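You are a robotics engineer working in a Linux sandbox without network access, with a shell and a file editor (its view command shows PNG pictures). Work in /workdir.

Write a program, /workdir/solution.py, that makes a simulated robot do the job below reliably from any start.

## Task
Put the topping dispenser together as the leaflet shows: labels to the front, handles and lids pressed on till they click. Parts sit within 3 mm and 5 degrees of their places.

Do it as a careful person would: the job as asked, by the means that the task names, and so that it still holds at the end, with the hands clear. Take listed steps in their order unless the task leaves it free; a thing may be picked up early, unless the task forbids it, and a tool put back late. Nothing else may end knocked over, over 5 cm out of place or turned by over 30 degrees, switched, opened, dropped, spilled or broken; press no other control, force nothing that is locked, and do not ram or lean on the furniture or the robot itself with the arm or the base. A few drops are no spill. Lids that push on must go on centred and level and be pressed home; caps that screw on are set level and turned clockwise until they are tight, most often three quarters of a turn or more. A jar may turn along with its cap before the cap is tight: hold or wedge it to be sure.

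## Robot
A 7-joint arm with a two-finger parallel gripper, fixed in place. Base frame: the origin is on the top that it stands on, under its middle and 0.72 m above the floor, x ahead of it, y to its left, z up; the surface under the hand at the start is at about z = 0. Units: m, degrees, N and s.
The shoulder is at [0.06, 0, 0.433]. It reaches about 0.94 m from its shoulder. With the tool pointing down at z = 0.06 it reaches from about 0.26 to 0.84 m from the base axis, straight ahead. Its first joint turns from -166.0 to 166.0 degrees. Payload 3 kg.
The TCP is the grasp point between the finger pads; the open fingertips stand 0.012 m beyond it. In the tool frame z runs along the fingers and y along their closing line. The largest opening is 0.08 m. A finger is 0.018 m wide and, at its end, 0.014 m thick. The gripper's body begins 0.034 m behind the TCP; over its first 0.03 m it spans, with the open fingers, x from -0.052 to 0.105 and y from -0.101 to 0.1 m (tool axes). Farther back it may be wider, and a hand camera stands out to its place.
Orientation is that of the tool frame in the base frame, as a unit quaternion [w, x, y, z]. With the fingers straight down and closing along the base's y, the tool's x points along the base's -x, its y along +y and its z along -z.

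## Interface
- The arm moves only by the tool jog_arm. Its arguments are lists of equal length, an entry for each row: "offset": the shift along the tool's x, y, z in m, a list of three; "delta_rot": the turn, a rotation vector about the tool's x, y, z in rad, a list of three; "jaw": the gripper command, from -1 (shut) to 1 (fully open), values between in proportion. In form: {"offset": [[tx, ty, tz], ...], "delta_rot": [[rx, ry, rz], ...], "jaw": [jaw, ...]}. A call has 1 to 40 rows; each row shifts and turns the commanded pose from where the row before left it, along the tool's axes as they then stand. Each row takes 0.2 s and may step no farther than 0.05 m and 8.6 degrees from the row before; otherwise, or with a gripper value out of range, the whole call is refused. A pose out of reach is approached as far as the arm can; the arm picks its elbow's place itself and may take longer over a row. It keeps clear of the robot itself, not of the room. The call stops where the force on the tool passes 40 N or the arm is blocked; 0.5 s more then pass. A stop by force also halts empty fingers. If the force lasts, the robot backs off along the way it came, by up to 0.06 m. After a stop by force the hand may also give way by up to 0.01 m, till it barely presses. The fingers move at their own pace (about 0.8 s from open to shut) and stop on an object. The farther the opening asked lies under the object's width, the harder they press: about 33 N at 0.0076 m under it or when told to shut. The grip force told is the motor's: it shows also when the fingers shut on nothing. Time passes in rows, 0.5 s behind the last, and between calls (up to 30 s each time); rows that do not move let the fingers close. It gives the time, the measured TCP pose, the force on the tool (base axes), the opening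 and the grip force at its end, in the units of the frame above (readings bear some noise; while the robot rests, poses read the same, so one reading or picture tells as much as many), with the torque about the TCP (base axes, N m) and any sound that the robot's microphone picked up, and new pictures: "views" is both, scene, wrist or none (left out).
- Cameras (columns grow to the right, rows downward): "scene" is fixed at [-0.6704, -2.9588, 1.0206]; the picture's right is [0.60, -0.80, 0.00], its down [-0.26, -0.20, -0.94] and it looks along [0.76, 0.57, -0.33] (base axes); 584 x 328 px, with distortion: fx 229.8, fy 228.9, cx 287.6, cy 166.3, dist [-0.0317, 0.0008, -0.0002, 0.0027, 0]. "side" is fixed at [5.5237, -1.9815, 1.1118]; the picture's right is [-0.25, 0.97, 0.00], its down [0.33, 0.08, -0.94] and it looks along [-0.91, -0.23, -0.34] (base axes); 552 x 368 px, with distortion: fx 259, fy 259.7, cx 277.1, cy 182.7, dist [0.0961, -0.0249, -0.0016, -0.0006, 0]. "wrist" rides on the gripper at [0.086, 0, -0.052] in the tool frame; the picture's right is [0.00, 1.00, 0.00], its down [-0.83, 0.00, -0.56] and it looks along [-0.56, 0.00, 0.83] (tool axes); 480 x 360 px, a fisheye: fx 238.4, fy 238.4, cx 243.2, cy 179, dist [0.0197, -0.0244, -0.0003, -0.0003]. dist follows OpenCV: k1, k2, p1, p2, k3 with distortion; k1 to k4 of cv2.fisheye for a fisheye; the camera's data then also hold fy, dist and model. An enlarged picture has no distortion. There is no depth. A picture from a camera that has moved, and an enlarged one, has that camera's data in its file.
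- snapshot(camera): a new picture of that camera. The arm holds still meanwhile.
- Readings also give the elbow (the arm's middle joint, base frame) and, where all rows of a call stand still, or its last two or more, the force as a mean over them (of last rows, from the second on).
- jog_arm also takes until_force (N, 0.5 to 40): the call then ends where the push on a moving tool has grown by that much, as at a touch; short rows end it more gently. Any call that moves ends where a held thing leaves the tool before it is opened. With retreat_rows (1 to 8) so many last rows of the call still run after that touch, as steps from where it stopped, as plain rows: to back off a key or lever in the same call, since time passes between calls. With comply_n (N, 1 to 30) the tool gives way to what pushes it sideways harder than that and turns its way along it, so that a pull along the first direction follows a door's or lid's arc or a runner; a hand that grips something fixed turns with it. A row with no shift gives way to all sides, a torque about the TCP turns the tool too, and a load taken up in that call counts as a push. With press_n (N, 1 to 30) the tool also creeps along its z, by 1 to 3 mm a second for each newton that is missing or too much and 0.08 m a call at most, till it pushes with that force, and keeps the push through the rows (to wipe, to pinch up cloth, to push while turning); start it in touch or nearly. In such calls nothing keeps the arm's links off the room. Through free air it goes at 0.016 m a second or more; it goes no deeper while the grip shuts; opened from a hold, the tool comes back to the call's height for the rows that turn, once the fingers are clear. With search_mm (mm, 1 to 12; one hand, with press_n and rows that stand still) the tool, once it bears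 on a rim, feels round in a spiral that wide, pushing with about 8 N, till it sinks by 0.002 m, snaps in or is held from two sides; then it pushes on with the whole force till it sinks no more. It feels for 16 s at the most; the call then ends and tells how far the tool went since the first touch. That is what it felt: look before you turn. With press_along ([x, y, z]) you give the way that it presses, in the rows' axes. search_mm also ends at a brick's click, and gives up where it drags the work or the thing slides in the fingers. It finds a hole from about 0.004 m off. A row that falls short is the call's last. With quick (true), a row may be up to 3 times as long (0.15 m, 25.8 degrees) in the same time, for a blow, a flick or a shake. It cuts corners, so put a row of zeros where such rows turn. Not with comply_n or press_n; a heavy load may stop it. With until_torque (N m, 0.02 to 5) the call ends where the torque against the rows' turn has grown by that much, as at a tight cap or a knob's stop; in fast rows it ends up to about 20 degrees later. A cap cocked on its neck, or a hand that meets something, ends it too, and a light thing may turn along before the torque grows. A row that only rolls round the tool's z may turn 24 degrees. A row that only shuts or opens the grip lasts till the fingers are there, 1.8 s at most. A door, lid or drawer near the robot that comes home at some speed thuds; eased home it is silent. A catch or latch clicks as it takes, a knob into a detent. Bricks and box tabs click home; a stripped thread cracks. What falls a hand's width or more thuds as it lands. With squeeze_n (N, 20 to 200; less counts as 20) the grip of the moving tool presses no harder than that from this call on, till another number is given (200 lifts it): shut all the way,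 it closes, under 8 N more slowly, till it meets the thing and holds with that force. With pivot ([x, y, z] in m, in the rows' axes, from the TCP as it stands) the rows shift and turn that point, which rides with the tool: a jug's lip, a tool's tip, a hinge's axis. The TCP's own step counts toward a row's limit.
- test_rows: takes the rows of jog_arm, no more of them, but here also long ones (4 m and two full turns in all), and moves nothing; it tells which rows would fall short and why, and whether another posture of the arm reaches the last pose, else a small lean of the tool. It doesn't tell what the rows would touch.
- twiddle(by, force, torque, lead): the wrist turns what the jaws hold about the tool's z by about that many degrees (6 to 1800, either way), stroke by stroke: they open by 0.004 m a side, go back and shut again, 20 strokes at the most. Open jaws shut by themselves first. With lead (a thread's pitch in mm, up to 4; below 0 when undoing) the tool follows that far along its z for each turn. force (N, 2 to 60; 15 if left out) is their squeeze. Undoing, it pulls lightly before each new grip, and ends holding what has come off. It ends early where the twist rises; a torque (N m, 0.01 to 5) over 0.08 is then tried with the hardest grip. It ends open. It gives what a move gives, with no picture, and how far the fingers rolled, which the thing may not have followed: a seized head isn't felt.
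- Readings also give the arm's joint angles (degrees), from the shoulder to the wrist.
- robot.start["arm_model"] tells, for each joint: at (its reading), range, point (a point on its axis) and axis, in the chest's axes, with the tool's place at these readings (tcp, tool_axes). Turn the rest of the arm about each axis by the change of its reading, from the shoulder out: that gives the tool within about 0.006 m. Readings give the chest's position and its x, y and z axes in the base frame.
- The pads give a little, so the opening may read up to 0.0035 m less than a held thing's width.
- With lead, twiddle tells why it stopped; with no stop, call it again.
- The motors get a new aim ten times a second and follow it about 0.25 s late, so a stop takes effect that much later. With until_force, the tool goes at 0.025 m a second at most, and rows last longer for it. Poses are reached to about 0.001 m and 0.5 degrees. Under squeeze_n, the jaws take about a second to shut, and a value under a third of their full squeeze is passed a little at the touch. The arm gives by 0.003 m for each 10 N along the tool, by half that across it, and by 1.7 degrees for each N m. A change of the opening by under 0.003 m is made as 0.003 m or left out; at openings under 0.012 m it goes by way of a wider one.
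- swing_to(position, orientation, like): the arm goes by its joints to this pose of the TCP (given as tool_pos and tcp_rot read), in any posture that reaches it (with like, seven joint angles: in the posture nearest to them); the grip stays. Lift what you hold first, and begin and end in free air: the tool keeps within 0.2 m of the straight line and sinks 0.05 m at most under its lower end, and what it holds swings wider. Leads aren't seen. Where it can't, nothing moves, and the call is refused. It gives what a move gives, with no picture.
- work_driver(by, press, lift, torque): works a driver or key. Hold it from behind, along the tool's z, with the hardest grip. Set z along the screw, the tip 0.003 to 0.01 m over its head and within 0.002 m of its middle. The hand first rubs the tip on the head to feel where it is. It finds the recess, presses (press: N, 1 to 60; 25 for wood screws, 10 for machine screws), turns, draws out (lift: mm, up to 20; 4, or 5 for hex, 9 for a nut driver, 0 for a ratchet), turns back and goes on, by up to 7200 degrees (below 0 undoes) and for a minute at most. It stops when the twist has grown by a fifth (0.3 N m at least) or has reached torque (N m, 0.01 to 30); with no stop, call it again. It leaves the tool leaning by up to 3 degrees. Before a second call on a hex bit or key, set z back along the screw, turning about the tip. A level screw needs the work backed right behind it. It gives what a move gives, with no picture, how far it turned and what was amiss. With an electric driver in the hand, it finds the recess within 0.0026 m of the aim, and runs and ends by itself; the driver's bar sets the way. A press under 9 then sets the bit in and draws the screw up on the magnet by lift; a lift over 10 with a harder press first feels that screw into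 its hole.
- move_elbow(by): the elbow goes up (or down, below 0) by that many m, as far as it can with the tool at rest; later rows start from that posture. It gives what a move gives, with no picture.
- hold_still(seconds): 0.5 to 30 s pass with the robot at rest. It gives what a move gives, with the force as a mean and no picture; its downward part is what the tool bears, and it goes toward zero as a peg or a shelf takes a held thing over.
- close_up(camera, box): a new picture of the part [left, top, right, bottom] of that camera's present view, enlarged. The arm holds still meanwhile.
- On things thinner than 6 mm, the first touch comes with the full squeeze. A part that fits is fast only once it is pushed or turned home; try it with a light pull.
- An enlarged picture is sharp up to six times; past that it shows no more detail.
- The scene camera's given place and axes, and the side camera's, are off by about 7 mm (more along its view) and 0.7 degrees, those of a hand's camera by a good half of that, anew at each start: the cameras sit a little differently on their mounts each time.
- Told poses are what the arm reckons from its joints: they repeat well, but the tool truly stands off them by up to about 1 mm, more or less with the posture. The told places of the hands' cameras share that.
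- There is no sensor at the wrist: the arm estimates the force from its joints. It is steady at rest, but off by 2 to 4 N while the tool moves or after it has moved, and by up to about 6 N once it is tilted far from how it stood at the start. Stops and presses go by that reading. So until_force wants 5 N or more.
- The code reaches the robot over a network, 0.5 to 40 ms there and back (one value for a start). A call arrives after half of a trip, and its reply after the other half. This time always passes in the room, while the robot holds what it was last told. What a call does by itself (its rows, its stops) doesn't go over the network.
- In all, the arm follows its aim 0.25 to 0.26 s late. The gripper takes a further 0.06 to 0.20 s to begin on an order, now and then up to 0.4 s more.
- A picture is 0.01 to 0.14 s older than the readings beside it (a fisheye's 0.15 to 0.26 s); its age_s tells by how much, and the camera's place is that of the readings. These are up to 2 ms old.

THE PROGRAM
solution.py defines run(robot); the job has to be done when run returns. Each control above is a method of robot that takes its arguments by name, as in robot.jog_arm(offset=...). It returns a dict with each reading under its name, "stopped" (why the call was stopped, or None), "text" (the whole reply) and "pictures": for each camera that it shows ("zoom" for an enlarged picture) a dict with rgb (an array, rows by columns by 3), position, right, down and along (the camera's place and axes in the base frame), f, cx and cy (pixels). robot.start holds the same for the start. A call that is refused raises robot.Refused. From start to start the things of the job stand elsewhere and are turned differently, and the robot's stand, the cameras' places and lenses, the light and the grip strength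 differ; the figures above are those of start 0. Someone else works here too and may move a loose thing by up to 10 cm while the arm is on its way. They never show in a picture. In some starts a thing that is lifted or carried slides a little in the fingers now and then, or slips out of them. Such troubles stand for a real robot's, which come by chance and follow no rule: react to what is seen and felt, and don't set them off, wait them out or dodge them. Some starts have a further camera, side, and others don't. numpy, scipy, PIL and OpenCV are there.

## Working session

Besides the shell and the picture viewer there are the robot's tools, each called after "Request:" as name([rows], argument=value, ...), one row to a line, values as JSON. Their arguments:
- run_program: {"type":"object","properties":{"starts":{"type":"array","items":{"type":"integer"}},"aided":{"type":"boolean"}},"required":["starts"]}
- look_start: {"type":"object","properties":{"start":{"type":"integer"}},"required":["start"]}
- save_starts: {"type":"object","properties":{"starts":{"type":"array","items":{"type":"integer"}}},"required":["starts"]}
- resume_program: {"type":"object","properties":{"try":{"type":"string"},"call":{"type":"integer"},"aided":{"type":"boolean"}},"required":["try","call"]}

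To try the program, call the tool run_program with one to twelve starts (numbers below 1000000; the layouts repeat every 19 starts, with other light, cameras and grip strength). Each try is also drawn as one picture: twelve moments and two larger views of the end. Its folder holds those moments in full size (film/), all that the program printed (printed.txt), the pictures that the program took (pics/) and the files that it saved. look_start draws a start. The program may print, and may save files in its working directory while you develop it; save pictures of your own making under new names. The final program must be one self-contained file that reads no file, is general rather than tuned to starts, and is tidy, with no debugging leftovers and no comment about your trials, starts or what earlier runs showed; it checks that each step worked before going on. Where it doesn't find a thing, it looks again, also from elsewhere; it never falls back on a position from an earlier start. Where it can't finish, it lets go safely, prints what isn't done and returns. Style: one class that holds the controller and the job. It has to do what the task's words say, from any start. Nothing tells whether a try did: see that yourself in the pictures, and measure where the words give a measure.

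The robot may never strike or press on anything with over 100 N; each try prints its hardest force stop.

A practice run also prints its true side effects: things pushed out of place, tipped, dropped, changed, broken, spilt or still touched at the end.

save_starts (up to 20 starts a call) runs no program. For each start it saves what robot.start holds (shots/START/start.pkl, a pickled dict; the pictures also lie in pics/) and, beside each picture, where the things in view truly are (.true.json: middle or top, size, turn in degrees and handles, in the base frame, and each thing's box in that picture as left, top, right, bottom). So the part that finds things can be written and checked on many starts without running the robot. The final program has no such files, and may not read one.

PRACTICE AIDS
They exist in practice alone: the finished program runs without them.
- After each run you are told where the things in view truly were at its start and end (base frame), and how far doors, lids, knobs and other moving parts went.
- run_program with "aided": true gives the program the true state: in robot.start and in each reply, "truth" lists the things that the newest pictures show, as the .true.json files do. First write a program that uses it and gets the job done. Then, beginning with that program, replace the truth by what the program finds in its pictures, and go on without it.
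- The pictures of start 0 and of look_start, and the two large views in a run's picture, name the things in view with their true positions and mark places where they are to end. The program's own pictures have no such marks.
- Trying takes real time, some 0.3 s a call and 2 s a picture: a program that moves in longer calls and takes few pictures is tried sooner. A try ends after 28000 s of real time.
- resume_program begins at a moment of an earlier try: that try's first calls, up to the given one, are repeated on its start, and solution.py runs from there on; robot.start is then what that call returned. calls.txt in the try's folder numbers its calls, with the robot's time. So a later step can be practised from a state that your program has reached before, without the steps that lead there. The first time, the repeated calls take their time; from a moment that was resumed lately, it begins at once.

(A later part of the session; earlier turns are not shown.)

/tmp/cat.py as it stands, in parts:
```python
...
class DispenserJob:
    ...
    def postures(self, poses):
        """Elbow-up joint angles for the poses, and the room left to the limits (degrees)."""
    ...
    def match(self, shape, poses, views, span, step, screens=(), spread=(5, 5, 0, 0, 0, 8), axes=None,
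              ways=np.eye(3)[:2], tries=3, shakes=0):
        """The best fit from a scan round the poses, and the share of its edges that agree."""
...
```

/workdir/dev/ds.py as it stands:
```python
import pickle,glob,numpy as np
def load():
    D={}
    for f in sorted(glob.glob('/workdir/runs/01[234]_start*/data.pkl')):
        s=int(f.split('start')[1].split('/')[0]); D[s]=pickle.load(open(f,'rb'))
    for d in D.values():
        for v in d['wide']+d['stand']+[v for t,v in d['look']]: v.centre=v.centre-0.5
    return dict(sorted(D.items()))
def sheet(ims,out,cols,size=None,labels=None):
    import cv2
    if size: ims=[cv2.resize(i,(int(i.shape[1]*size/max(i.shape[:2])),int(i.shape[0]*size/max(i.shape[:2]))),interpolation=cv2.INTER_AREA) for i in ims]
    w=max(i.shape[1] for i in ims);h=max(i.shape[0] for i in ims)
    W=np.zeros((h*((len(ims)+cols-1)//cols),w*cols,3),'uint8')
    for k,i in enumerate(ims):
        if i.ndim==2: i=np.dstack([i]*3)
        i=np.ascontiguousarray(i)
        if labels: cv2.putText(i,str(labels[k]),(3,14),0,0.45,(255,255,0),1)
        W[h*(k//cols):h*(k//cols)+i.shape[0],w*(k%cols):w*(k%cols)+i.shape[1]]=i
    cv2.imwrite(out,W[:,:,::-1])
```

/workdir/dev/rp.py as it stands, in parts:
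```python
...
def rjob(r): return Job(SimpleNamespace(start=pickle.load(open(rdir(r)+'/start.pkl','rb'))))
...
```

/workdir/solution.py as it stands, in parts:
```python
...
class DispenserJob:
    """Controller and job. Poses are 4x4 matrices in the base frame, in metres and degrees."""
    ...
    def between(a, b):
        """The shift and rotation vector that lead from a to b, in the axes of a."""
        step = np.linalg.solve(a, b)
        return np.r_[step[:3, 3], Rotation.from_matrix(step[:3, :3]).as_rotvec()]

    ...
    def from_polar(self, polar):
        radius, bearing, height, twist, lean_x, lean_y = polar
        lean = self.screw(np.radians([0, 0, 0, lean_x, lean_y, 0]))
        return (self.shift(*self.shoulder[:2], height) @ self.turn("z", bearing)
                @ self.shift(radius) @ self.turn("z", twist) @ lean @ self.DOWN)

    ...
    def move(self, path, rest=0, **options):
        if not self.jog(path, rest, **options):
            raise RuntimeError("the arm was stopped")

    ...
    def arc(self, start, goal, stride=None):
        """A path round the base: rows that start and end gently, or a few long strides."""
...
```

```bash
cd /workdir && for d in runs/02[012]_start*; do grep -v " pic " $d/log.txt | grep -B3 -E "held thing left" | grep -E "carry|held thing|width" | cut -c6-150 | sed "s|^|${d#runs/} |"; done; sed -n '/ 23[0-9]\.[0-9] s/,/ 25[0-9]\.[0-9] s/p' runs/022_start8/calls.txt | head -20
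```

```text
020_start18  199 width 0.0561 [-2.20 1.13 0.31]
020_start18  203   * thud, thud stopped in row 4: the held thing left the tool; the commanded pose is now the measured one [-1.50 0.3 -1.10]
020_start7  296 width 0.056 [2.15 -1.15 -0.04]
020_start7  298   * None stopped in row 7: the held thing left the tool; the commanded pose is now the measured one [2.10 -1.40 -0.5]
020_start9  412 width 0.0314 [1.49 -0.62 1.24]
020_start9  419   * thud the held thing left the tool; the commanded pose is now the measured one [0.4 -1.30 0.9]
022_start1  177 width 0.0559 [0.23 -0.7 0.79]
022_start1  179 carry [9.00 9.00 9.00 11.00 13.00 15.00 15.00 15.00 15.00 17.00 20.00 20.00 20.00 20.00 20.00 20.00 18.00]
022_start1  180   * None stopped in row 5: the held thing left the tool; the commanded pose is now the measured one [-0.1 0.7 -0.3]
022_start18  464 width 0.0063 [-1.66 0.73 0.1]
022_start18  465   * None stopped in row 4: the held thing left the tool; the commanded pose is now the measured one [-1.40 0.1 -2.00]
022_start18  591 width 0.0063 [-1.09 1.15 -0.37]
022_start18  592 carry [5.00 5.00 5.00 5.00 5.00 5.00 5.00 5.00 5.00 5.00 5.00 5.00 5.00 5.00 5.00 5.00 5.00 6.00 8.00 9.00 9.00 9.00 9.00 11.00 12.00 14.00 
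022_start18  596   * None stopped in row 13: the held thing left the tool; the commanded pose is now the measured on [0.7 2.40 -0.9]
022_start18  891 width 0.0063 [-2.05 2.80 2.91]
022_start18  892 carry [6.00 8.00 8.00 8.00 9.00 9.00 9.00 9.00 9.00 9.00 9.00 9.00 9.00 9.00 11.00 12.00 12.00 12.00 12.00 12.00 12.00 12.00 12.00 14.00 15.
022_start18  894   * None stopped in row 7: the held thing left the tool; the commanded pose is now the measured one [-0.2 0.9 2.40]
022_start4  291 width 0.0067 [1.69 -0.07 1.49]
022_start4  292 carry [6.00 8.00 11.00 14.00 14.00 14.00 13.00 14.00 14.00 14.00 14.00 14.00 14.00 15.00 15.00 15.00 15.00 15.00 17.00 18.00 20.00 20.00 20.
022_start4  294   * None stopped in row 5: the held thing left the tool; the commanded pose is now the measured one [0.6 -2.80 1.70]
022_start4  535 width 0.031 [1.89 -0.92 1.03]
022_start4  536 carry [5.00 8.00 8.00 8.00 8.00 8.00 7.00 8.00 7.00 8.00 9.00 11.00 11.00 11.00 11.00 12.00 12.00 12.00 12.00 12.00 14.00 15.00 15.00 15.00 
022_start4  540   * None stopped in row 13: the held thing left the tool; the commanded pose is now the measured on [2.20 -1.80 0.7]
022_start7  478 carry [21.00 20.00 20.00 20.00 20.00 20.00 20.00 20.00 20.00 20.00 20.00 20.00 20.00 20.00 20.00 20.00 20.00 20.00 18.00 17.00 15.00 15.00 1
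022_start7  491   * None stopped in row 4: the held thing left the tool; the commanded pose is now the measured one [0.88 -0.5 0.13]
022_start8  633 width 0.0066 [-1.38 -0.41 0.02]
022_start8  634 carry [5.00 5.00 5.00 5.00 5.00 5.00 5.00 5.00 5.00 5.00 5.00 5.00 5.00 5.00 5.00 5.00 5.00 5.00 5.00 5.00 6.00 6.00 9.00 11.00 14.00 17.00 
022_start8  639   * None stopped in row 21: the held thing left the tool; the commanded pose is now the measured on [-0.3 -1.70 -0.1]
022_start8 1068 width 0.056 [-0.98 0.27 0.12]
022_start8 1069 carry [12.00 14.00 14.00 14.00 14.00 16.00 19.00 21.00 23.00 25.00 27.00 27.00 27.00 27.00 27.00 27.00 27.00 27.00 27.00 27.00 27.00 25.00]
022_start8 1072   * None stopped in row 8: the held thing left the tool; the commanded pose is now the measured one [-1.90 -1.00 -0.7]
128 230.5 s jog_arm
129 231.8 s jog_arm
130 231.8 s close_up
131 234.0 s jog_arm
132 235.3 s jog_arm
133 242.2 s jog_arm
134 243.0 s move_elbow
135 244.4 s jog_arm
136 245.7 s jog_arm
137 247.0 s jog_arm
138 248.0 s jog_arm
139 249.3 s jog_arm
140 251.6 s jog_arm
```

```bash
cd /workdir && cat dev/maps.py; cat dev/rp.py; cat dev/t31.py; ls shots | tr '\n' ' '
```

```text
from t10 import *
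def drawmap(j,truth=None,size=420):
    im=np.full((size,size,3),235,'uint8')
    sc=size/1.5
    def px(p): return np.c_[size/2-p[:,1]*sc, size*0.68-p[:,0]*sc]
    col={'stand':(120,120,120),'leaflet':(60,60,220),'robot':(0,0,0),'chute':(20,20,20),'wheel':(220,0,0),'handle':(0,180,180),'lid':(150,0,150)}
    for r in (0.3,0.5,0.7): cv2.circle(im,tuple(int(v) for v in px(j.shoulder[None])[0]),int(r*sc),(200,200,200),1)
    for t in j.things:
        c=col.get(t.kind) or ((0,160,0) if t.colour=='green' else (255,140,0))
        for row in j.BOUNDS[t.kind]:
            P=j.apply(t.pose@j.turn('x',row[6]),j.block(row[0:2],row[2:4],row[4:6])*MM)
            cv2.polylines(im,[cv2.convexHull(np.rint(px(P)).astype(np.int32))],True,c,1,cv2.LINE_AA)
        if t.kind in('stand','wheel','hopper'):
            P=px(j.apply(t.pose,np.array([[0,0,0],[0,-0.1 if t.kind=='stand' else -0.05,0]])));cv2.line(im,tuple(int(v) for v in P[0]),tuple(int(v) for v in P[1]),c,1)
    if truth:
        for t in truth:
            if t['name'] not in KIND:
                p=px(np.array([t['centre']]))[0]; cv2.putText(im,t['name'][:9],(int(p[0]),int(p[1])),0,0.3,(90,60,0),1)
    return im
if __name__=='__main__':
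    ims=[drawmap(world(s),D[s]['truth']) for s in D]
    sheet(ims[:10],'/tmp/m1.png',4,labels=list(D)[:10]); sheet(ims[10:],'/tmp/m2.png',4,labels=list(D)[10:])
    print(set(t['name'] for s in D for t in D[s]['truth']))
    print(D[0]['truth'][:3])
from off import *
import json,pickle
def rdir(r): return glob.glob('/workdir/runs/%s_start%s'%tuple(r.split('_')))[0]
def rjob(r): return Job(SimpleNamespace(start=pickle.load(open(rdir(r)+'/start.pkl','rb'))))
def rviews(j,r,cam='wrist'):
    out=[]
    for f in sorted(glob.glob(rdir(r)+'/pics/*_%s.json'%cam)):
        p=json.load(open(f)); p['rgb']=cv2.imread(f[:-4]+'png')[:,:,::-1].copy()
        v=j.read_picture(p); v.tool=v.told@np.linalg.inv(j.LENS); v.opening=0.08; v.name=f.split('/')[-1]; out.append(v)
    return out
def rstate(r,n):
    j=rjob(r); d=pickle.load(open(rdir(r)+'/d%03d.pkl'%n,'rb')); j.mount=d['mount']; j.grip=d['grip']; j.things=[]
    for k,c,P,slot,held in d['things']:
        t=j.thing(k,c,P); t.slot=slot; j.things.append(t)
        if held: j.held=t
        if k=='stand': j.stand=t
    v=SimpleNamespace(**d['view']); j.tool=v.tool; j.reading=dict(j.reading,grip_width=v.opening)
    return j,v,d
from t10 import *
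from scipy.spatial import ConvexHull
for s in ([int(a) for a in sys.argv[1:]] or D):
    j=world(s); j.things=[t for t in j.things if t.pose[2,3]>-0.5]; out=[]; t0=time.time(); tc=[]
    j.table=ConvexHull([t.pose[:2,3] for t in j.things if t.kind!='leaflet']).equations
    for k in j.PARTS:
        order=sorted((0,1),key=lambda sl:j.to_polar(j.stand.pose@j.shift(0.1*sl-0.05)@j.DOWN)[0])
        for slot in order:
            for n in range(6):
                try: p=j.plan(k,slot)
                except RuntimeError as e:
                    out.append('FAIL '+k); part=j.loose(k)[0]; part.pose=j.goal(k,slot); part.slot=slot; break
                j.held,j.grip,j.width=p.part,p.grasp.grip,p.grasp.width
                j.tool=j.shift(z=0.02)@p.part.pose@np.linalg.inv(j.grip)
                goal=j.shift(z=0.03)@p.tool if p.slot is None else j.before(p.tool,15)
                t1=time.time(); w=j.low_way(goal); tc.append(time.time()-t1)
                if w is None: c='NONE(%s)'%('noroute' if j.route(goal) is None else 'high')
                else:
                    low=j.lowest(j.boxes(p.part.kind,np.array(w)@j.grip))*100; c='%d:%.0f/%.0f'%(len(w),np.median(low),low.max())
                j.held=None
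                if p.slot is None:
                    p.part.pose=j.rested(p.part.kind,p.tool@p.grasp.grip); out.append('mv-%s %s'%(p.part.kind[:2],c))
                else:
                    p.part.pose=p.tool@p.grasp.grip; p.part.slot=slot; out.append('%s %s'%(k[:2].upper(),c)); break
            else:
                out.append('LOOP '+k); part=j.loose(k)[0]; part.pose=j.goal(k,slot); part.slot=slot
    print(s,' | '.join(out),'%.0fs %.1f'%(time.time()-t0,max(tc)),flush=True)
0 1 10 11 12 13 14 15 16 17 18 2 3 4 5 6 7 8 9 
```

```bash
cd /workdir && cat > dev/t32.py <<'E'
import glob,re,numpy as np
for f in sorted(glob.glob('runs/02[012]_start*/log.txt')):
    first=False
    for l in open(f):
        if ' width ' in l: first=True
        if ' grip ' in l and 'hidden' not in l:
            m=re.findall(r'\[([^\]]*)\]',l)
            try: a,b,T=[np.array(x.split(),float) for x in m[:3]]
            except Exception: continue
            ag=[float(x) for x in re.findall(r' (0\.\d+) \[',l)]
            use=b if len(ag)>1 and ag[1]>ag[0]+0.04 else a
            if (first and (np.linalg.norm(use[:3])>3.5 or abs(use[4])>4)) or (first and np.linalg.norm(T)>3.5):
                print(f.split('/')[1],l[5:170].strip())
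            first=False
E
python3 dev/t32.py
```

```text
020_start0 1077 grip chute 0.262 [0.1 0.1 0.3 0.2 0.5 -0.5] 0.521 [4.30 0.1 -4.40 0.2 -0.1 -0.5] T[3.70 4.30 -0.6] y0.4 t0
020_start0 1313 grip chute 0.391 [1.80 -2.00 -0.9 0.9 -0.2 0.6] 0.324 [1.10 0.5 -1.70 -0.3 -4.70 0.1] T[-4.70 -9.30 -3.00] y-1.5 t1
020_start1 228 grip wheel 0.351 [0.1 0.1 0.2 -2.00 -1.10 0.4] 0.481 [-6.00 0.4 9.70 -1.70 -10.40 -0.3] T[0.9 -1.00 5.20] y-1.1 t83
020_start1 322 grip wheel 0.331 [0.1 -0.3 0.7 2.50 -0.8 0.4] 0.474 [-4.00 0.2 5.20 -0.7 -3.20 -0.2] T[-0 -0.6 0.7] y0.9 t86
020_start1 634 grip wheel 0.166 [0 0.1 0.5 0.4 -0.4 -0.6] 0.548 [-1.40 -0.6 5.80 0.5 -8.70 0.1] T[1.20 -1.30 6.10] y-0.3 t81
020_start3 301 grip wheel 0.655 [0.1 0.7 -0.3 -0.4 -1.10 -0] 0.489 [-2.40 0.2 1.40 -0.3 -3.00 -0.5] T[6.80 -12.70 -0.3] y-180.0 t90
020_start6 664 grip wheel 0.403 [0.1 -0.6 -0 1.20 -1.20 1.10] 0.777 [0.9 -0.8 -0.2 -0.6 -4.50 -0.2] T[0.6 -0.7 -0.1] y179.0 t86
020_start6 818 grip wheel 0.395 [-0.3 -0.6 0 0.7 -0.1 0.3] 0.442 [-7.60 -0.7 3.40 0.6 -0.1 1.90] T[-0.6 -1.00 -0.6] y-0.5 t90
020_start9 844 grip lid 0.441 [-0.6 -0.5 0.2 -0.1 0 -0.1] 0.644 [3.70 0.4 -0.6 -1.90 11.00 1.10] T[0.7 1.10 -0.4] y-0.0 t0
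020_start9 1122 grip lid 0.375 [-0.4 -0.4 0.2 0.7 0.2 -0.3] 0.509 [0 -0.4 0.1 2.40 5.70 -2.30] T[0.1 0.7 -0.2] y-5.3 t0
022_start18 666 grip wheel 0.367 [2.10 -0.5 -0.3 -0.9 1.80 -0.2] 0.638 [-2.80 -0.9 2.00 1.80 2.50 0.4] T[-1.70 -3.60 1.80] y-0.0 t87
022_start18 811 grip wheel 0.724 [1.00 -0.2 -0.2 1.80 -0.1 -0.6] 0.772 [0.4 -0.3 3.00 0.9 5.20 -0.3] T[1.50 0.6 -0.7] y0.4 t90
022_start4 242 grip wheel 0.138 [-0.2 -0.6 -0.1 1.30 -0.6 0] 0.433 [2.10 2.70 5.80 1.00 -6.30 0.3] T[-1.30 0.3 15.60] y0.4 t83
022_start5 302 grip wheel 0.572 [0 0.3 -0.1 -2.80 -0.5 -0.1] 0.682 [-0.4 -0.4 -7.20 0.1 -14.10 -0] T[-0.5 0.6 -0.3] y-0.2 t90
022_start7 338 grip wheel 0.382 [-0.4 0 0.1 3.10 0.2 0] 0.644 [-1.50 -1.00 -7.40 -1.20 -14.20 0.2] T[-0.6 -0.3 -0.8] y-1.2 t90
022_start8 259 grip chute 0.122 [1.20 -0.1 0.5 0.1 0.9 -0.1] 0.205 [-9.00 0.6 -0.4 0.1 -12.00 -0.1] T[-5.70 11.50 16.50] y0.2 t11
```

```bash
cd /workdir && grep -v " pic " runs/022_start7/log.txt | cut -c6-200 | awk '$1>=425 && $1<=560' | cut -c1-210; echo; grep -v " pic " runs/022_start4/log.txt | cut -c6-200 | awk '$1>=225 && $1<=300 || $1>=480 && $1<=560' | cut -c1-210
```

```text
 429 grip handle 0.808 [0.5 0.3 0.6 -0 -0.1 0] 0.808 [0.5 0.3 0.6 -0 -0.1 0] T[-0.8 0.1 0.2] y-36.3 t72
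 435 put handle [-0.1 -0.3 -0.1 0.2 0 0.2] [1.36 0 3.56]
 439 PLAN handle 1 handle fit 20 42.19 [0.264 56.11 0.13 112.55 -0 20.00]
 446 look handle 0.602 [1.30 -2.70 0.5 -0 0 -3.70] T[-1.60 -0.7 0.6] y-3.6 t89
 452 look handle 0.609 [-0.6 0.5 -0.3 0 -0 2.60] T[-2.20 -0.2 -0.2] y-1.0 t89
 454 width 0.0311 [0.45 0.13 -0.62]
 455 carry [5.00 5.00 5.00 4.00 5.00 5.00 4.00 6.00 6.00 6.00 6.00 6.00 8.00 10.00 12.00 14.00 15.00 15.00 15.00 17.00 20.00 20.00 20.00 20.00 20.00 20.00 19.00 20.00 20.00 19.00 20.00 20.00 20.0
 466 HIGH CARRY
 476 ERROR handle 1 the arm can't get there
 478 carry [21.00 20.00 20.00 20.00 20.00 20.00 20.00 20.00 20.00 20.00 20.00 20.00 20.00 20.00 20.00 20.00 20.00 20.00 18.00 17.00 15.00 15.00 15.00 13.00 12.00 10.00 8.00 6.00 6.00 6.00 6.00 6.
 489 grip handle 0.479 [1.20 0.4 -0.1 0 -1.80 -0.1] 0.59 [-0.1 0.4 1.10 0.1 -1.10 -0.3] T[-2.00 -0.5 0.9] y-3.6 t89
 491   * None stopped in row 4: the held thing left the tool; the commanded pose is now the measured one [0.88 -0.5 0.13]
 491 ERROR handle 1 the arm was stopped
 492   * thud None [0.62 -0.4 0.01]
 492 DROPPED handle
 494 missing
 537 study handle 0.193 0.555
 537 found handle white 0.483 T[-264.50 -984.00 6.10] y22.4 t0
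 541 study handle 0.305 0
 541 found handle white 0.432 T[-482.00 -810.70 6.10] y8.3 t0
 545 study handle 0.134 0
 545 found handle white 0.398 T[-177.80 -970.40 6.10] y-36.7 t0
 557 study handle 0.444 0
 557 found handle white 0.303 T[-126.70 591.20 6.10] y82.8 t0

 230 look wheel 0.695 [-0.5 0.1 -0.6 0 0 -0.2] T[-2.00 -0.3 -0.9] y0.1 t90
 233 width 0.0066 [0.41 -1.88 1.20]
 234 carry [6.00 8.00 11.00 14.00 14.00 14.00 14.00 14.00 14.00 14.00 13.00 14.00 14.00 15.00 15.00 15.00 15.00 15.00 17.00 18.00 20.00 20.00 20.00 20.00 20.00 20.00 20.00 20.00 20.00 19.00]
 242 grip wheel 0.138 [-0.2 -0.6 -0.1 1.30 -0.6 0] 0.433 [2.10 2.70 5.80 1.00 -6.30 0.3] T[-1.30 0.3 15.60] y0.4 t83
 242 mate chute 0.862 [0.7 1.50 0.1 0 0 0.2] T[-0.4 -0.8 -1.90] y-0.4 t0
 249 ERROR wheel 1 the arm can't get there
 253 carry [24.00 22.00 20.00 20.00 20.00 20.00 20.00 20.00 18.00 17.00 15.00 15.00 15.00 14.00 14.00 14.00 14.00 14.00 14.00 14.00 14.00 14.00 14.00 12.00 10.00 8.00 8.00 8.00 8.00 6.00 4.00]
 261 grip wheel 0.346 [0.6 -0.1 -1.30 0 -0.1 0] 0.764 [-3.40 -1.70 10.80 -0.4 -1.70 -0.1] T[-4.30 0.2 11.80] y-0.9 t83
 270 put wheel [0.4 -0.2 -1.50 -0.3 0.2 0.1] [2.12 -1.39 0.75]
 275 PLAN wheel 1 wheel fit 10 64.09 [0.358 42.36 0.129 128.29 -0 10.00]
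 280 look wheel 0.764 [-1.20 -2.50 -1.10 0 0 0.3] T[-1.10 0.1 -1.40] y-0.5 t90
 288 look wheel 0.71 [-0.4 -0.3 -0.6 -0 -0 -0.1] T[-1.60 -0.2 -0.9] y-0.6 t90
 291 width 0.0067 [1.69 -0.07 1.49]
 292 carry [6.00 8.00 11.00 14.00 14.00 14.00 13.00 14.00 14.00 14.00 14.00 14.00 14.00 15.00 15.00 15.00 15.00 15.00 17.00 18.00 20.00 20.00 20.00 20.00 20.00 20.00 20.00 20.00 20.00 19.00]
 294   * None stopped in row 5: the held thing left the tool; the commanded pose is now the measured one [0.6 -2.80 1.70]
 294 ERROR wheel 1 the arm was stopped
 295 DROPPED wheel
 297 missing
 480 look handle 0.873 [-0.5 0.9 -0.1 0 0 0] T[-1.20 0.4 -0.4] y-22.0 t0
 490 look handle 0.673 [-0.2 0.3 -0.5 0 0 0] T[-1.30 0.7 -0.6] y-22.0 t0
 492 width 0.0307 [-0.41 -0.9 -0.43]
 493 carry [5.00 5.00 5.00 6.00 7.00 8.00 9.00 9.00 9.00 9.00 11.00 14.00 14.00 14.00 14.00 13.00 14.00 14.00 14.00 15.00 15.00 15.00 15.00 14.00 12.00 11.00 9.00 9.00 9.00 9.00 9.00 9.00 8.00 5.
 503 grip handle 0.786 [-1.10 0.9 -0.1 0 0.5 0] 0.786 [-1.10 0.9 -0.1 0 0.5 0] T[-1.30 -0.1 -0.8] y-51.3 t72
 507 put handle [-0.3 -0.2 -1.00 0.1 -0.1 0.3] [2.12 -0.24 1.96]
 512 PLAN handle 1 handle fit 20 30.89 [0.354 43.26 0.129 127.52 -0 20.00]
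 522 look handle 0.585 [-0.7 -3.40 0.2 0 -0 -1.30] T[-1.20 1.80 0.3] y-0.2 t89
 533 look handle 0.599 [0.4 0.4 -1.10 -0 0 1.10] T[-0.8 2.20 -1.00] y0.9 t89
 535 width 0.031 [1.89 -0.92 1.03]
 536 carry [5.00 8.00 8.00 8.00 8.00 8.00 7.00 8.00 7.00 8.00 9.00 11.00 11.00 11.00 11.00 12.00 12.00 12.00 12.00 12.00 14.00 15.00 15.00 15.00 15.00 17.00 18.00 18.00 20.00 20.00 20.00 20.00 20
 540   * None stopped in row 13: the held thing left the tool; the commanded pose is now the measured on [2.20 -1.80 0.7]
 540 ERROR handle 1 the arm was stopped
 541   * thud None [0.25 -0.91 1.69]
 541 DROPPED handle
 544 missing
 549 REFUSED it found no way there; nothing moved
```

```bash
cd /workdir && cat dev/t10.py | head -40; python3 dev/maps.py | cut -c1-900; cat dev/off.py
```

```text
from off import *
import pickle
D=load()
LEAF={7:(0.041,0.52,85),14:(0.033,0.474,85),16:(0.031,0.468,84),17:(0.074,0.525,93),2:(0.05,0.46,90),11:(0.03,0.46,90),13:(0.03,0.46,90),15:(0.06,0.47,90)}
Job.find_label=lambda self,h:True
def world(s):
    d=D[s]; j=job(d)
    for t in d['truth']:
        k=KIND.get(t['name'])
        if not k: continue
        P=tpose(j,t)
        if k=='handle': P=P@j.shift(z=0.01)@j.turn('x',-90)
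        j.things.append(j.thing(k,t['name'].split()[0],P))
        if k=='stand': j.stand=j.things[-1]
    if not any(t.kind=='leaflet' for t in j.things): j.things.append(j.thing('leaflet',None,j.shift(*LEAF[s][:2])@j.turn('z',LEAF[s][2])))
    return j
if __name__=='__main__':
  for s in D:
    j=world(s); placed={}; out=[]; t0=time.time()
    for k,spec in j.PARTS.items():
        for slot in (0,1):
            mate=j.stand.pose@j.shift(0.1*slot-0.05) if k=='chute' else placed[spec.onto,slot].pose
            goal=mate@j.shift(*np.array(spec.place)*MM)
            c=[t for t in j.things if t.kind==k and t.slot is None and (k!='hopper' or t.colour==('green','orange')[slot])]
            if k=='handle':
                p=c[0]; gs=j.grasps(k,j.shift(0.5,0,0.016),(-30,-20,-10,0,10,20,30)); cs=j.seat_strain(p,goal,gs)[0].min(1)+[abs(g.tilt)/2 for g in gs]; g,cost=gs[cs.argmin()],cs.min()
            else:
                pl=[j.plan_direct(p,goal) for p in c]; i=np.argmin([x[1] for x in pl]); p=c[i]; g,cost=pl[i]
            out.append('%s %s/%.0f'%(k[:2],g.tilt if g else '-',cost))
            p.pose=goal; p.slot=slot; placed[k,slot]=p
    print(s,' | '.join(out),'%.0fs'%(time.time()-t0))
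{'orange hopper', 'apple juice pack', 'leaflet', 'chute', 'paddle wheel', 'hopper lid', 'green hopper', 'dispenser stand', 'dispenser handle'}
[{'name': 'dispenser stand', 'centre': [0.334, -0.171, 0.053], 'size': [0.21, 0.126, 0.105], 'yaw': 163.0, 'tilt': 0, 'foot_top_z': [0.0, 0.105]}, {'name': 'chute', 'centre': [0.182, -0.323, 0.042], 'size': [0.056, 0.056, 0.084], 'yaw': -76.0, 'tilt': 0, 'foot_top_z': [0.0, 0.084]}, {'name': 'paddle wheel', 'centre': [0.359, -0.392, 0.018], 'size': [0.04, 0.036, 0.078], 'yaw': 141.0, 'tilt': 90, 'foot_top_z': [0.0, 0.036]}]
import sys,glob,numpy as np,cv2,time
sys.path.insert(0,'/workdir/dev')
from ds import load,sheet
from types import SimpleNamespace
def source():
    return ''.join(open(f).read() for f in sorted(glob.glob('/workdir/src/*.py')))
NS={}
exec(compile(source(),'/tmp/cat.py','exec'),NS); open('/tmp/cat.py','w').write(source())
Job=NS['DispenserJob']; MM=0.001
Job.log=lambda self,*a:None
def job(d):
    return Job(SimpleNamespace(start=d['start']))
KIND={'dispenser stand':'stand','chute':'chute','paddle wheel':'wheel','green hopper':'hopper','orange hopper':'hopper','dispenser handle':'handle','hopper lid':'lid','leaflet':'leaflet'}
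def tpose(j,t):
    k=KIND[t['name']]
    return j.shift(t['centre'][0],t['centre'][1],0.018 if k=='wheel' else 0)@j.turn('z',t['yaw'])
def draw(j,v,items,scale=2,screens=(),gamma=0.7):
    im=cv2.resize((255*(v.rgb/255.)**gamma).astype('uint8'),None,fx=scale,fy=scale,interpolation=cv2.INTER_CUBIC)
    for shape,pose in items:
        idx,n,w=j.edges(v,shape,pose,[*screens,*j.hand(v)])
        if not len(idx): continue
        p=j.project(v,j.apply(pose,shape.points[idx])); m,c=j.find_edges(v,p,n,2)
        for q,mm,cc in zip(p,m,c):
            col=(0,255,0) if abs(mm)<0.8 and cc>0.3 else (255,255,0) if abs(mm)<1.5 and cc>0.3 else (255,0,255)
            cv2.circle(im,tuple(int(round(x*8)) for x in (q+0.5)*scale-0.5),8,col,-1,cv2.LINE_AA,3)
    return im[::-1,::-1]
def err(j,a,b):
    s=j.between(a,b); return np.r_[s[:3]*1000,np.degrees(s[3:])]
np.set_printoptions(precision=2,suppress=True,linewidth=170)
Job.delta=lambda *a,**k:0; Job.truth=lambda *a,**k:0; Job.show=lambda *a,**k:0
```

View /tmp/m1.png

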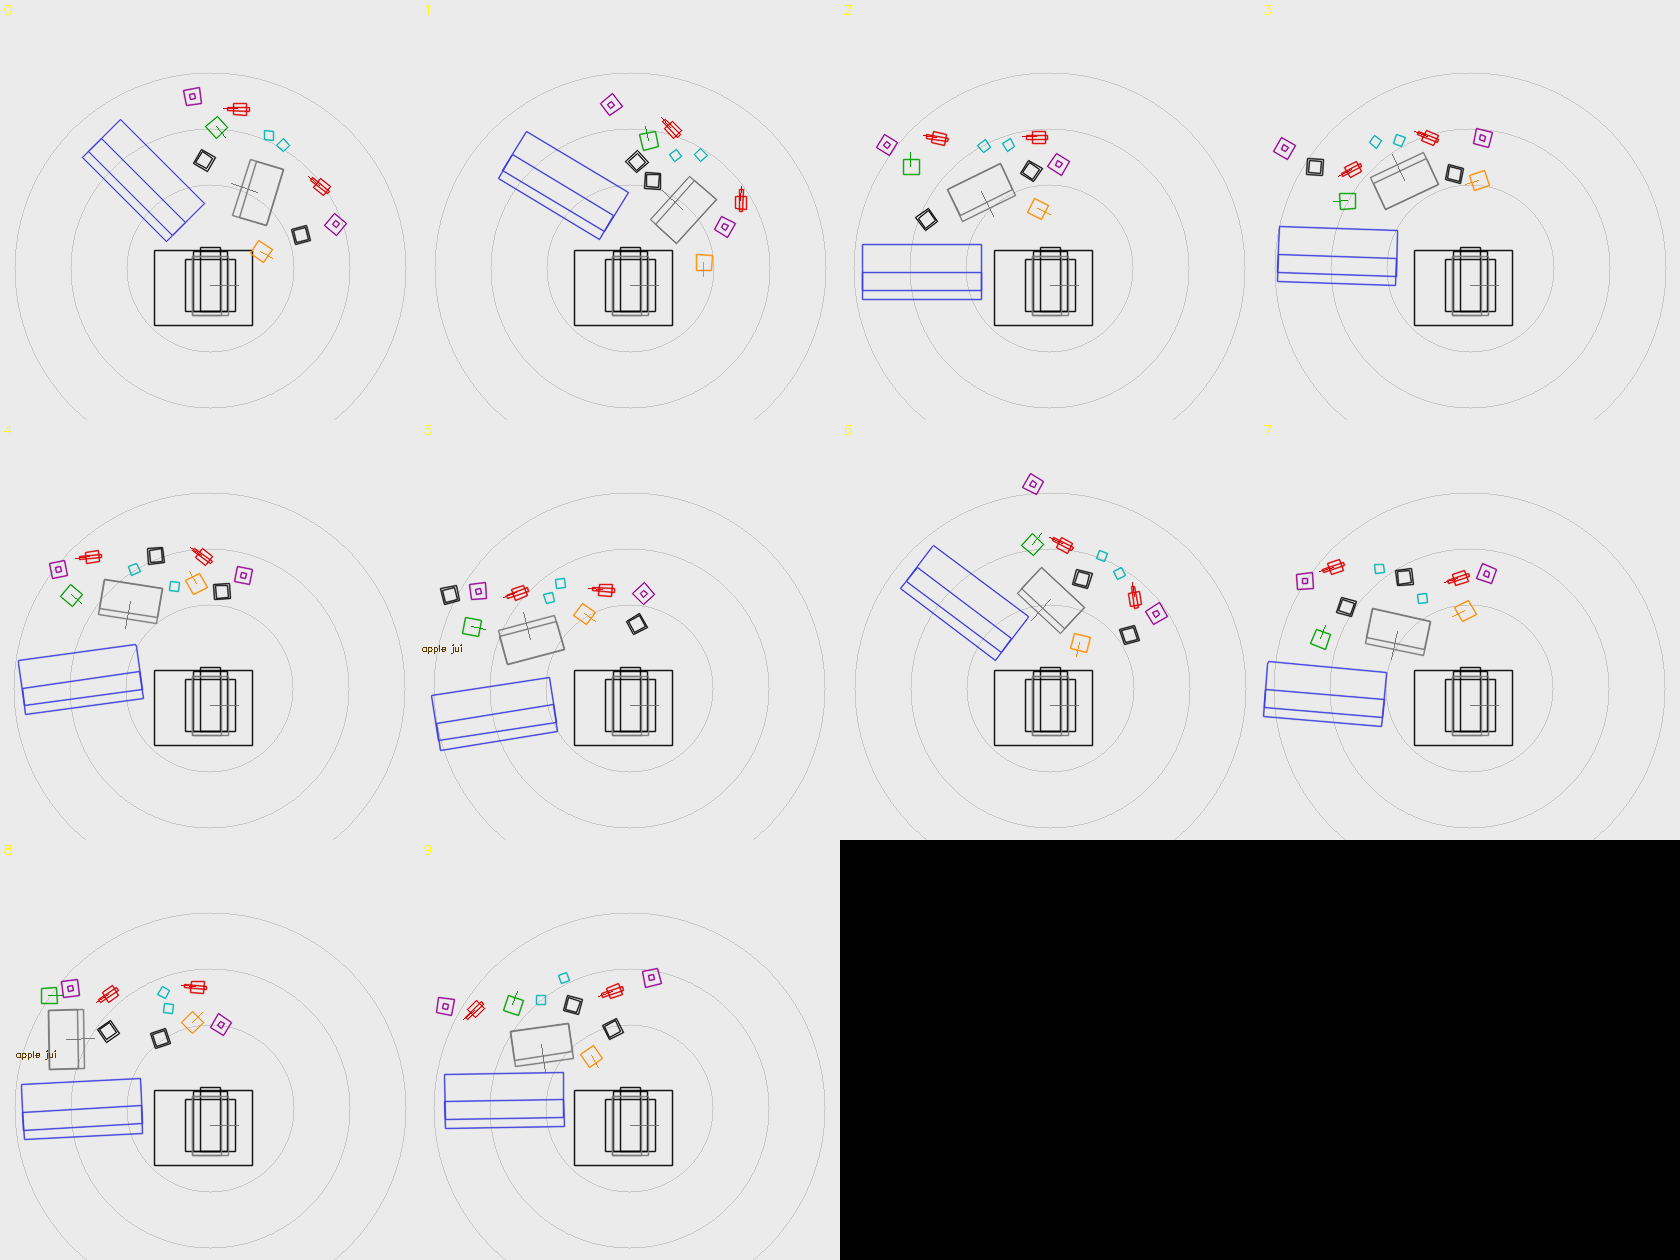

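```bash
cd /workdir && ls runs/022_start7 | grep -v "^d0" ; ls runs/022_start7/film | head -20; ls runs/*.png runs/022_start7/*.png 2>/dev/null | head
```

```text
calls.txt
d100.pkl
d100_study_handle.jpg
d101.pkl
d101_study_handle.jpg
d102.pkl
d102_study_handle.jpg
d103.pkl
d103_study_handle.jpg
d104.pkl
d104_study_handle.jpg
d105.pkl
d105_study_handle.jpg
d106.pkl
d106_study_handle.jpg
d107.pkl
d107_study_handle.jpg
d108.pkl
d108_study_handle.jpg
d109.pkl
d109_study_handle.jpg
d110.pkl
d110_study_handle.jpg
d111.pkl
d111_study_handle.jpg
d112.pkl
d112_study_handle.jpg
d113.pkl
d113_study_handle.jpg
d114.pkl
d114_study_handle.jpg
d115.pkl
d115_study_handle.jpg
d116.pkl
d116_study_handle.jpg
d117.pkl
d117_study_handle.jpg
d118.pkl
d118_study_handle.jpg
d119.pkl
d119_study_handle.jpg
d120.pkl
d120_study_handle.jpg
film
film.png
log.txt
pics
printed.txt
solution.py
start.pkl
00_0s.png
01_66s.png
02_111s.png
03_188s.png
04_295s.png
05_409s.png
06_624s.png
07_814s.png
08_1022s.png
09_1272s.png
10_1492s.png
11_1803s.png
runs/022_start7/film.png
```

```bash
cd /workdir && grep -E "PLAN handle|pic" runs/022_start7/log.txt | awk '$2>395 && $2<495' | cut -c6-150; python3 - <<'E'
import sys; sys.path.insert(0,'dev')
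import cv2,numpy as np
a=cv2.imread('runs/022_start7/film/05_409s.png'); b=cv2.imread('runs/022_start7/film/06_624s.png'); print(a.shape)
cv2.imwrite('/tmp/a.png',np.hstack([a,b]))
E
```

```text
 399    pic 36
 399 PLAN handle 1 handle move -25 102.85 [0.541 37.27 0.021 -37.27 0 47.00]
 411    pic 37
 417    pic 38
 429    pic 39
 439 PLAN handle 1 handle fit 20 42.19 [0.264 56.11 0.13 112.55 -0 20.00]
 446    pic 40
 452    pic 41
 489    pic 42
(400, 640, 3)
```

View /tmp/a.png

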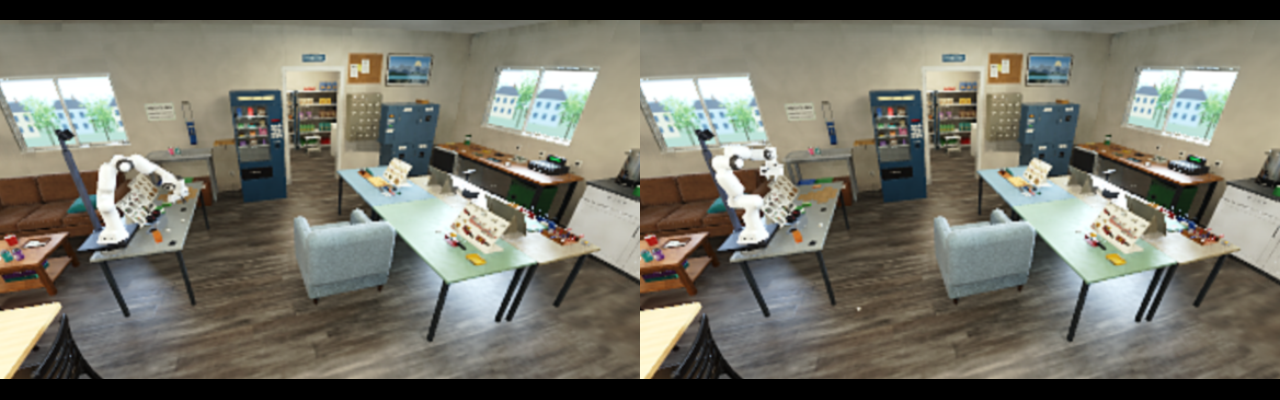

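```bash
cd /workdir && cat dev/build.py; cat > dev/x_reach.py <<'E'
import pickle,time as _t
def run(robot):
    j=DispenserJob(robot); j.log=lambda *a:None
    out=[]
    print(robot.start['arm_model']['range'])
    j.move(j.arc(j.tool,j.from_polar([0.42,0,0.25,0,0,0])),rest=3)
    t0=_t.time(); n=0
    for z,tw,(lx,ly) in itertools.product((0.03,0.134,0.2,0.26),(0,90,140,180,-45,-90),((0,0),(0,20),(0,-20),(15,0),(30,0),(15,20),(-30,20))):
        a=j.from_polar([0.42,0,0.25,tw/2,0,0]); 
        rs=np.arange(0.40,0.125,-0.01)
        path=[j.tool,a]+[j.from_polar([r,0,z,tw,lx,ly]) for r in rs]
        rows=np.array([j.between(p,q) for p,q in zip(path,path[1:])])
        r=robot.test_rows(offset=rows[:,:3].tolist(),delta_rot=rows[:,3:].tolist(),jaw=[1.0]*len(rows))
        out.append((z,tw,lx,ly,{k:v for k,v in r.items() if k!='pictures'}))
        n+=1
        if n<3: print(r)
    print(_t.time()-t0)
    pickle.dump(out,open('reach.pkl','wb'))
E
python3 dev/build.py x_reach && tail -5 solution.py
```

```text
import sys,glob,re
src=''.join(open(f).read() for f in sorted(glob.glob('/workdir/src/*.py')))
if len(sys.argv)>1:
    src+=''.join('\n\n'+open('/workdir/dev/'+a+'.py').read() for a in sys.argv[1:])
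else:
    src=''.join(l for l in src.splitlines(True) if not l.rstrip().endswith('#D'))
open('/workdir/solution.py','w').write(src); compile(src,'solution.py','exec'); print(len(src.splitlines()),'lines')
1634 lines
        out.append((z,tw,lx,ly,{k:v for k,v in r.items() if k!='pictures'}))
        n+=1
        if n<3: print(r)
    print(_t.time()-t0)
    pickle.dump(out,open('reach.pkl','wb'))
```

Request:
run_program(starts=[17], aided=true)

```text
start 17: the program ran to its end; ended at 6 s after 169 calls; force stops 0; side effects: none; picture: runs/023_start17/film.png
truly, at the start (base frame, m): dispenser stand middle [0.312, 0.263, 0.053], turned 83.0 degrees; chute middle [0.35, 0.079, 0.042], turned 120.0 degrees; paddle wheel middle [0.452, 0.05, 0.018], turned 167.0 degrees; green hopper middle [0.373, 0.462, 0.048], turned -159.0 degrees; chute middle [0.486, 0.665, 0.042], turned -109.0 degrees; paddle wheel middle [0.448, 0.442, 0.018], turned -176.0 degrees; orange hopper middle [0.301, -0.024, 0.048], turned 88.0 degrees; dispenser handle middle [0.457, 0.189, 0.01], turned 83.0 degrees; hopper lid middle [0.529, -0.05, 0.013], turned -141.0 degrees; dispenser handle middle [0.509, 0.382, 0.01], turned 133.0 degrees; hopper lid middle [0.456, 0.564, 0.013], turned 102.0 degrees
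truly, at the end (base frame, m): dispenser stand middle [0.312, 0.263, 0.053], turned 83.0 degrees; chute middle [0.35, 0.079, 0.042], turned 120.0 degrees; paddle wheel middle [0.452, 0.05, 0.018], turned 167.0 degrees; green hopper middle [0.373, 0.462, 0.048], turned -159.0 degrees; chute middle [0.486, 0.665, 0.042], turned -109.0 degrees; paddle wheel middle [0.448, 0.442, 0.018], turned -176.0 degrees; orange hopper middle [0.301, -0.024, 0.048], turned 88.0 degrees; dispenser handle middle [0.457, 0.189, 0.01], turned 83.0 degrees; hopper lid middle [0.529, -0.05, 0.013], turned -141.0 degrees; dispenser handle middle [0.509, 0.382, 0.01], turned 133.0 degrees; hopper lid middle [0.456, 0.564, 0.013], turned 102.0 degrees
026], 'yaw': -141.0, 'tilt': 0, 'foot_top_z': [0.0, 0.026]}, {'name': 'dispenser handle', 'centre': [0.509, 0.382, 0.01], 'size': [0.032, 0.032, 0.02], 'yaw': 133.0, 'tilt': 0, 'foot_top_z': [0.0, 0.02]}, {'name': 'hopper lid', 'centre': [0.456, 0.564, 0.013], 'size': [0.056, 0.056, 0.026], 'yaw': 102.0, 'tilt': 0, 'foot_top_z': [0.0, 0.026]}], 'pictures': {}}
{'stopped': None, 'text': "would fall short: row 25, 26, 27, 28, 29 (row 25: the arm would meet the robot's body; short by 0.004 m and 0.0 degrees; no clear posture reaches the last pose from here; it does with the tool turned by [0.0, 30.0, 0.0] degrees about the base axes)", 'would fall short': "row 25, 26, 27, 28, 29 (row 25: the arm would meet the robot's body; short by 0.004 m and 0.0 degrees; no clear posture reaches the last pose from here; it does with the tool turned by [0.0, 30.0, 0.0] degrees about the base axes)", 'truth': [{'name': 'dispenser stand', 'centre': [0.312, 0.263, 0.053], 'size': [0.21, 0.126, 0.105], 'yaw': 83.0, 'tilt': 0, 'foot_top_z': [0.0, 0.105]}, {'name': 'chute',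 'centre': [0.35, 0.079, 0.042], 'size': [0.056, 0.056, 0.084], 'yaw': 120.0, 'tilt': 0, 'foot_top_z': [0.0, 0.084]}, {'name': 'paddle wheel', 'centre': [0.452, 0.05, 0.018], 'size': [0.04, 0.036, 0.078], 'yaw': 167.0, 'tilt': 90, 'foot_top_z': [0.0, 0.036]}, {'name': 'green hopper', 'centre': [0.373, 0.462, 0.048], 'size': [0.056, 0.056, 0.095], 'yaw': -159.0, 'tilt': 0, 'foot_top_z': [0.0, 0.095]}, {'name': 'chute', 'centre': [0.486, 0.665, 0.042], 'size': [0.056, 0.056, 0.084], 'yaw': -109.0, 'tilt': 0, 'foot_top_z': [0.0, 0.084]}, {'name': 'paddle wheel', 'centre': [0.448, 0.442, 0.018], 'size': [0.04, 0.036, 0.078], 'yaw': -176.0, 'tilt': 90, 'foot_top_z': [0.0, 0.036]}, {'name': 'orange hopper', 'centre': [0.301, -0.024, 0.048], 'size': [0.056, 0.056, 0.095], 'yaw': 88.0, 'tilt': 0, 'foot_top_z': [0.0, 0.095]}, {'name': 'dispenser handle', 'centre': [0.457, 0.189, 0.01], 'size': [0.032, 0.032, 0.02], 'yaw': 83.0, 'tilt': 0, 'foot_top_z': [0.0, 0.02]}, {'name': 'hopper lid', 'centre': [0.529, -0.05, 0.013], 'size': [0.056, 0.056, 0.026], 'yaw': -141.0, 'tilt': 0, 'foot_top_z': [0.0, 0.026]}, {'name': 'dispenser handle', 'centre': [0.509, 0.382, 0.01], 'size': [0.032, 0.032, 0.02], 'yaw': 133.0, 'tilt': 0, 'foot_top_z': [0.0, 0.02]}, {'name': 'hopper lid', 'centre': [0.456, 0.564, 0.013], 'size': [0.056, 0.056, 0.026], 'yaw': 102.0, 'tilt': 0, 'foot_top_z': [0.0, 0.026]}], 'pictures': {}}
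55.39369797706604
```

```bash
cd /workdir && head -c 600 runs/023_start17/printed.txt | head -1; cat > dev/t33.py <<'E'
from rp import *
import re
j=rjob('023_17'); out=pickle.load(open('runs/023_start17/reach.pkl','rb'))
rs=np.arange(0.40,0.125,-0.01); why={}
tab={}
for z,tw,lx,ly,r in out:
    t=r.get('would fall short','') or ''
    m=re.match(r'row (\d+)',t); w=re.search(r'\(row \d+: ([^;]*)',t)
    k=int(m[1]) if m else 99; w=w[1] if w else '-'
    why.setdefault(w,chr(97+len(why)))
    real=rs[k-3] if 3<=k<30 else (0.13 if k>=30 else 0.99)
    ang,room=j.postures([j.from_polar([x,0,z,tw,lx,ly]) for x in rs])
    bad=np.flatnonzero(room<=3); mine=rs[bad[0]-1] if len(bad) and bad[0] else 0.13 if not len(bad) else .99
    tab.setdefault((z,tw),[]).append('%2.0f%s/%2.0f'%(real*100,why[w],mine*100))
print(why); print('lean (0,0),(0,20),(0,-20),(15,0),(30,0),(15,20),(-30,20)')
for k,v in tab.items(): print('%.2f %4d'%k,'  '.join(v))
print(np.degrees(j.joint_range).T)
E
export OMP_NUM_THREADS=1; cd dev && python3 - <<'E'
import os; os.chdir('/workdir')
import sys; sys.path.insert(0,'dev'); exec(open('dev/t33.py').read().replace("j=rjob('023_17')","j=rjob('022_6')"))
E
```

```text
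[[-164.0, 164.0], [-99.0, 99.0], [-164.0, 164.0], [6.0, 174.0], [-164.0, 164.0], [-33.0, 179.0], [-209.0, 119.0]]
{"the arm would meet the robot's body": 'a', 'joint 5 at its end (1 is at the shoulder)': 'b', '-': 'c', 'joint 4, 6 at its end (1 is at the shoulder)': 'd', 'joint 4 at its end (1 is at the shoulder)': 'e', 'joint 4, 7 at its end (1 is at the shoulder)': 'f', 'joint 4, 5 at its end (1 is at the shoulder)': 'g', 'joint 2, 4 at its end (1 is at the shoulder)': 'h'}
lean (0,0),(0,20),(0,-20),(15,0),(30,0),(15,20),(-30,20)
0.03    0 20a/25  18a/13  22b/99  20a/21  20a/13  17a/13  17a/13
0.03   90 20a/25  20a/14  19a/23  18a/13  16a/13  18a/13  23a/99
0.03  140 17a/25  19a/39  15a/19  16a/13  14a/13  18a/18  35a/99
0.03  180 15a/25  23a/99  13c/13  14a/18  14a/13  20a/99  24a/99
0.03  -45 18a/25  16a/13  21a/37  19a/34  21a/99  17a/13  13c/13
0.03  -90 19a/25  19a/14  19a/23  21a/40  33b/99  21a/34  16a/13
0.13    0 21d/25  17e/18  24a/37  21a/15  20e/16  17a/16  17e/13
0.13   90 20a/25  22a/16  21e/16  19e/20  16a/14  20e/16  25a/99
0.13  140 15a/25  19e/30  18e/17  20e/17  16e/15  17a/17  27a/99
0.13  180 16a/25  23a/37  20f/18  21a/15  20e/16  21e/31  17a/36
0.13  -45 16a/25  18e/17  21a/37  18a/27  20a/30  21e/16  15e/13
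0.13  -90 21d/25  21e/16  21e/99  22a/31  26a/99  22a/27  16a/13
0.20    0 26e/27  19e/20  21g/33  26e/26  25e/23  18e/19  19e/17
0.20   90 26e/27  27e/25  25e/25  21e/22  15e/16  21a/20  28e/36
0.20  140 26e/27  27e/29  20e/21  24a/23  21e/18  27e/25  32a/99
0.20  180 28a/27  30b/33  21a/20  27a/26  25e/23  25a/32  34a/99
0.20  -45 26e/27  20e/21  24a/39  29e/28  26a/29  23e/23  13c/14
0.20  -90 26e/27  25e/25  25e/99  20a/32  31a/99  28e/25  15a/15
0.26    0 26e/27  18h/19  32e/34  25h/26  24e/24  17h/18  17a/17
0.26   90 26e/27  26a/26  24h/26  20h/21  14h/15  20a/20  29a/35
0.26  140 26e/27  32a/32  19h/20  23a/23  18a/18  28a/27  32a/37
0.26  180 27a/27  33a/34  19a/19  27a/26  25a/24  32e/33  35e/99
0.26  -45 26e/27  19h/21  31e/31  30e/31  32e/32  22h/24  14a/13
0.26  -90 26e/27  24h/26  29f/99  31e/32  24g/36  31e/30  13c/14
[[-164.  -99. -164.    6. -164.  -33. -209.]
 [ 164.   99.  164.  181.  164.  179.  119.]]
```

```bash
cd /workdir && cat dev/sh.py; grep -A7 "^ *[0-9]* *302 grip" runs/022_start5/log.txt | cut -c6-170;  grep -A7 "^ *[0-9]* *338 grip" runs/022_start7/log.txt | cut -c6-170; grep -A4 "^ *[0-9]* *493 grip" runs/022_start8/log.txt | cut -c6-100 | grep pic; grep -A2 "^ *[0-9]* *242 grip" runs/022_start4/log.txt | cut -c6-100 | grep pic;  grep -B2 "^ *[0-9]* *645 ERROR" runs/022_start6/log.txt | cut -c6-100 | grep pic
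```

```text
import sys,glob,cv2
sys.path.insert(0,'/workdir/dev')
from ds import sheet
# usage: sh.py size cols run:n,n,n ...
size,cols=int(sys.argv[1]),int(sys.argv[2]); ims=[];lab=[]
for a in sys.argv[3:]:
    run,ns=a.split(':')
    d=glob.glob('/workdir/runs/%s_start%s'%tuple(run.split('_')))[0]
    for n in ns.split(','):
        for f in sorted(glob.glob(d+('/d%03d_*.jpg'%int(n) if n.isdigit() else '/d*_%s*.jpg'%n))):
            ims.append(cv2.imread(f)[:,:,::-1]); lab.append(run+' '+f.split('/')[-1][:-4])
sheet(ims,'/tmp/a.png',cols,size,lab)
 302 grip wheel 0.572 [0 0.3 -0.1 -2.80 -0.5 -0.1] 0.682 [-0.4 -0.4 -7.20 0.1 -14.10 -0] T[-0.5 0.6 -0.3] y-0.2 t90
 302    pic 28
 307   * None stopped in row 9: the force on the tool changed by as much as was asked; the commanded pos [-0.6 1.10 0.2]
 307 put wheel [0.1 -0.3 0 0.2 0.2 0.2] [-0.6 1.10 0.2]
 311 PLAN wheel 1 wheel fit 0 54.74 [0.463 63.62 0.135 -48.60 0 -0]
 317 look wheel 0.807 [0.9 -0.2 -0.1 -0 -0 0.5] T[0.5 0.5 -0.4] y-0.3 t90
 317    pic 29
 324 look wheel 0.709 [0.3 0.7 -0 0 0 -0] T[0.8 1.20 -0.3] y-0.3 t90
 338 grip wheel 0.382 [-0.4 0 0.1 3.10 0.2 0] 0.644 [-1.50 -1.00 -7.40 -1.20 -14.20 0.2] T[-0.6 -0.3 -0.8] y-1.2 t90
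 338    pic 31
 342   * None stopped in row 10: the force on the tool changed by as much as was asked; the commanded po [-0.16 -2.49 0.98]
 342 put wheel [-0.4 -0.5 -0.1 0.1 0.3 -0.2] [-0.16 -2.49 0.98]
 347 PLAN wheel 0 wheel fit 0 70.70 [0.362 61.02 0.131 -72.98 -0 -0]
 356 look wheel 0.736 [-0.8 -0.6 0.5 -0 0 0.7] T[-1.90 0.6 0.2] y0.4 t90
 356    pic 32
 366 look wheel 0.603 [-1.10 0.8 0.5 -0 0 0] T[-3.10 1.40 0.2] y0.4 t90
 493    pic 39
 500    pic 40
 242    pic 23
 645    pic 51
```

```bash
cd /workdir && python3 dev/sh.py 500 3 022_5:28 022_7:31 022_8:39,40 022_4:23 022_6:51
```

```text
(no output)
```

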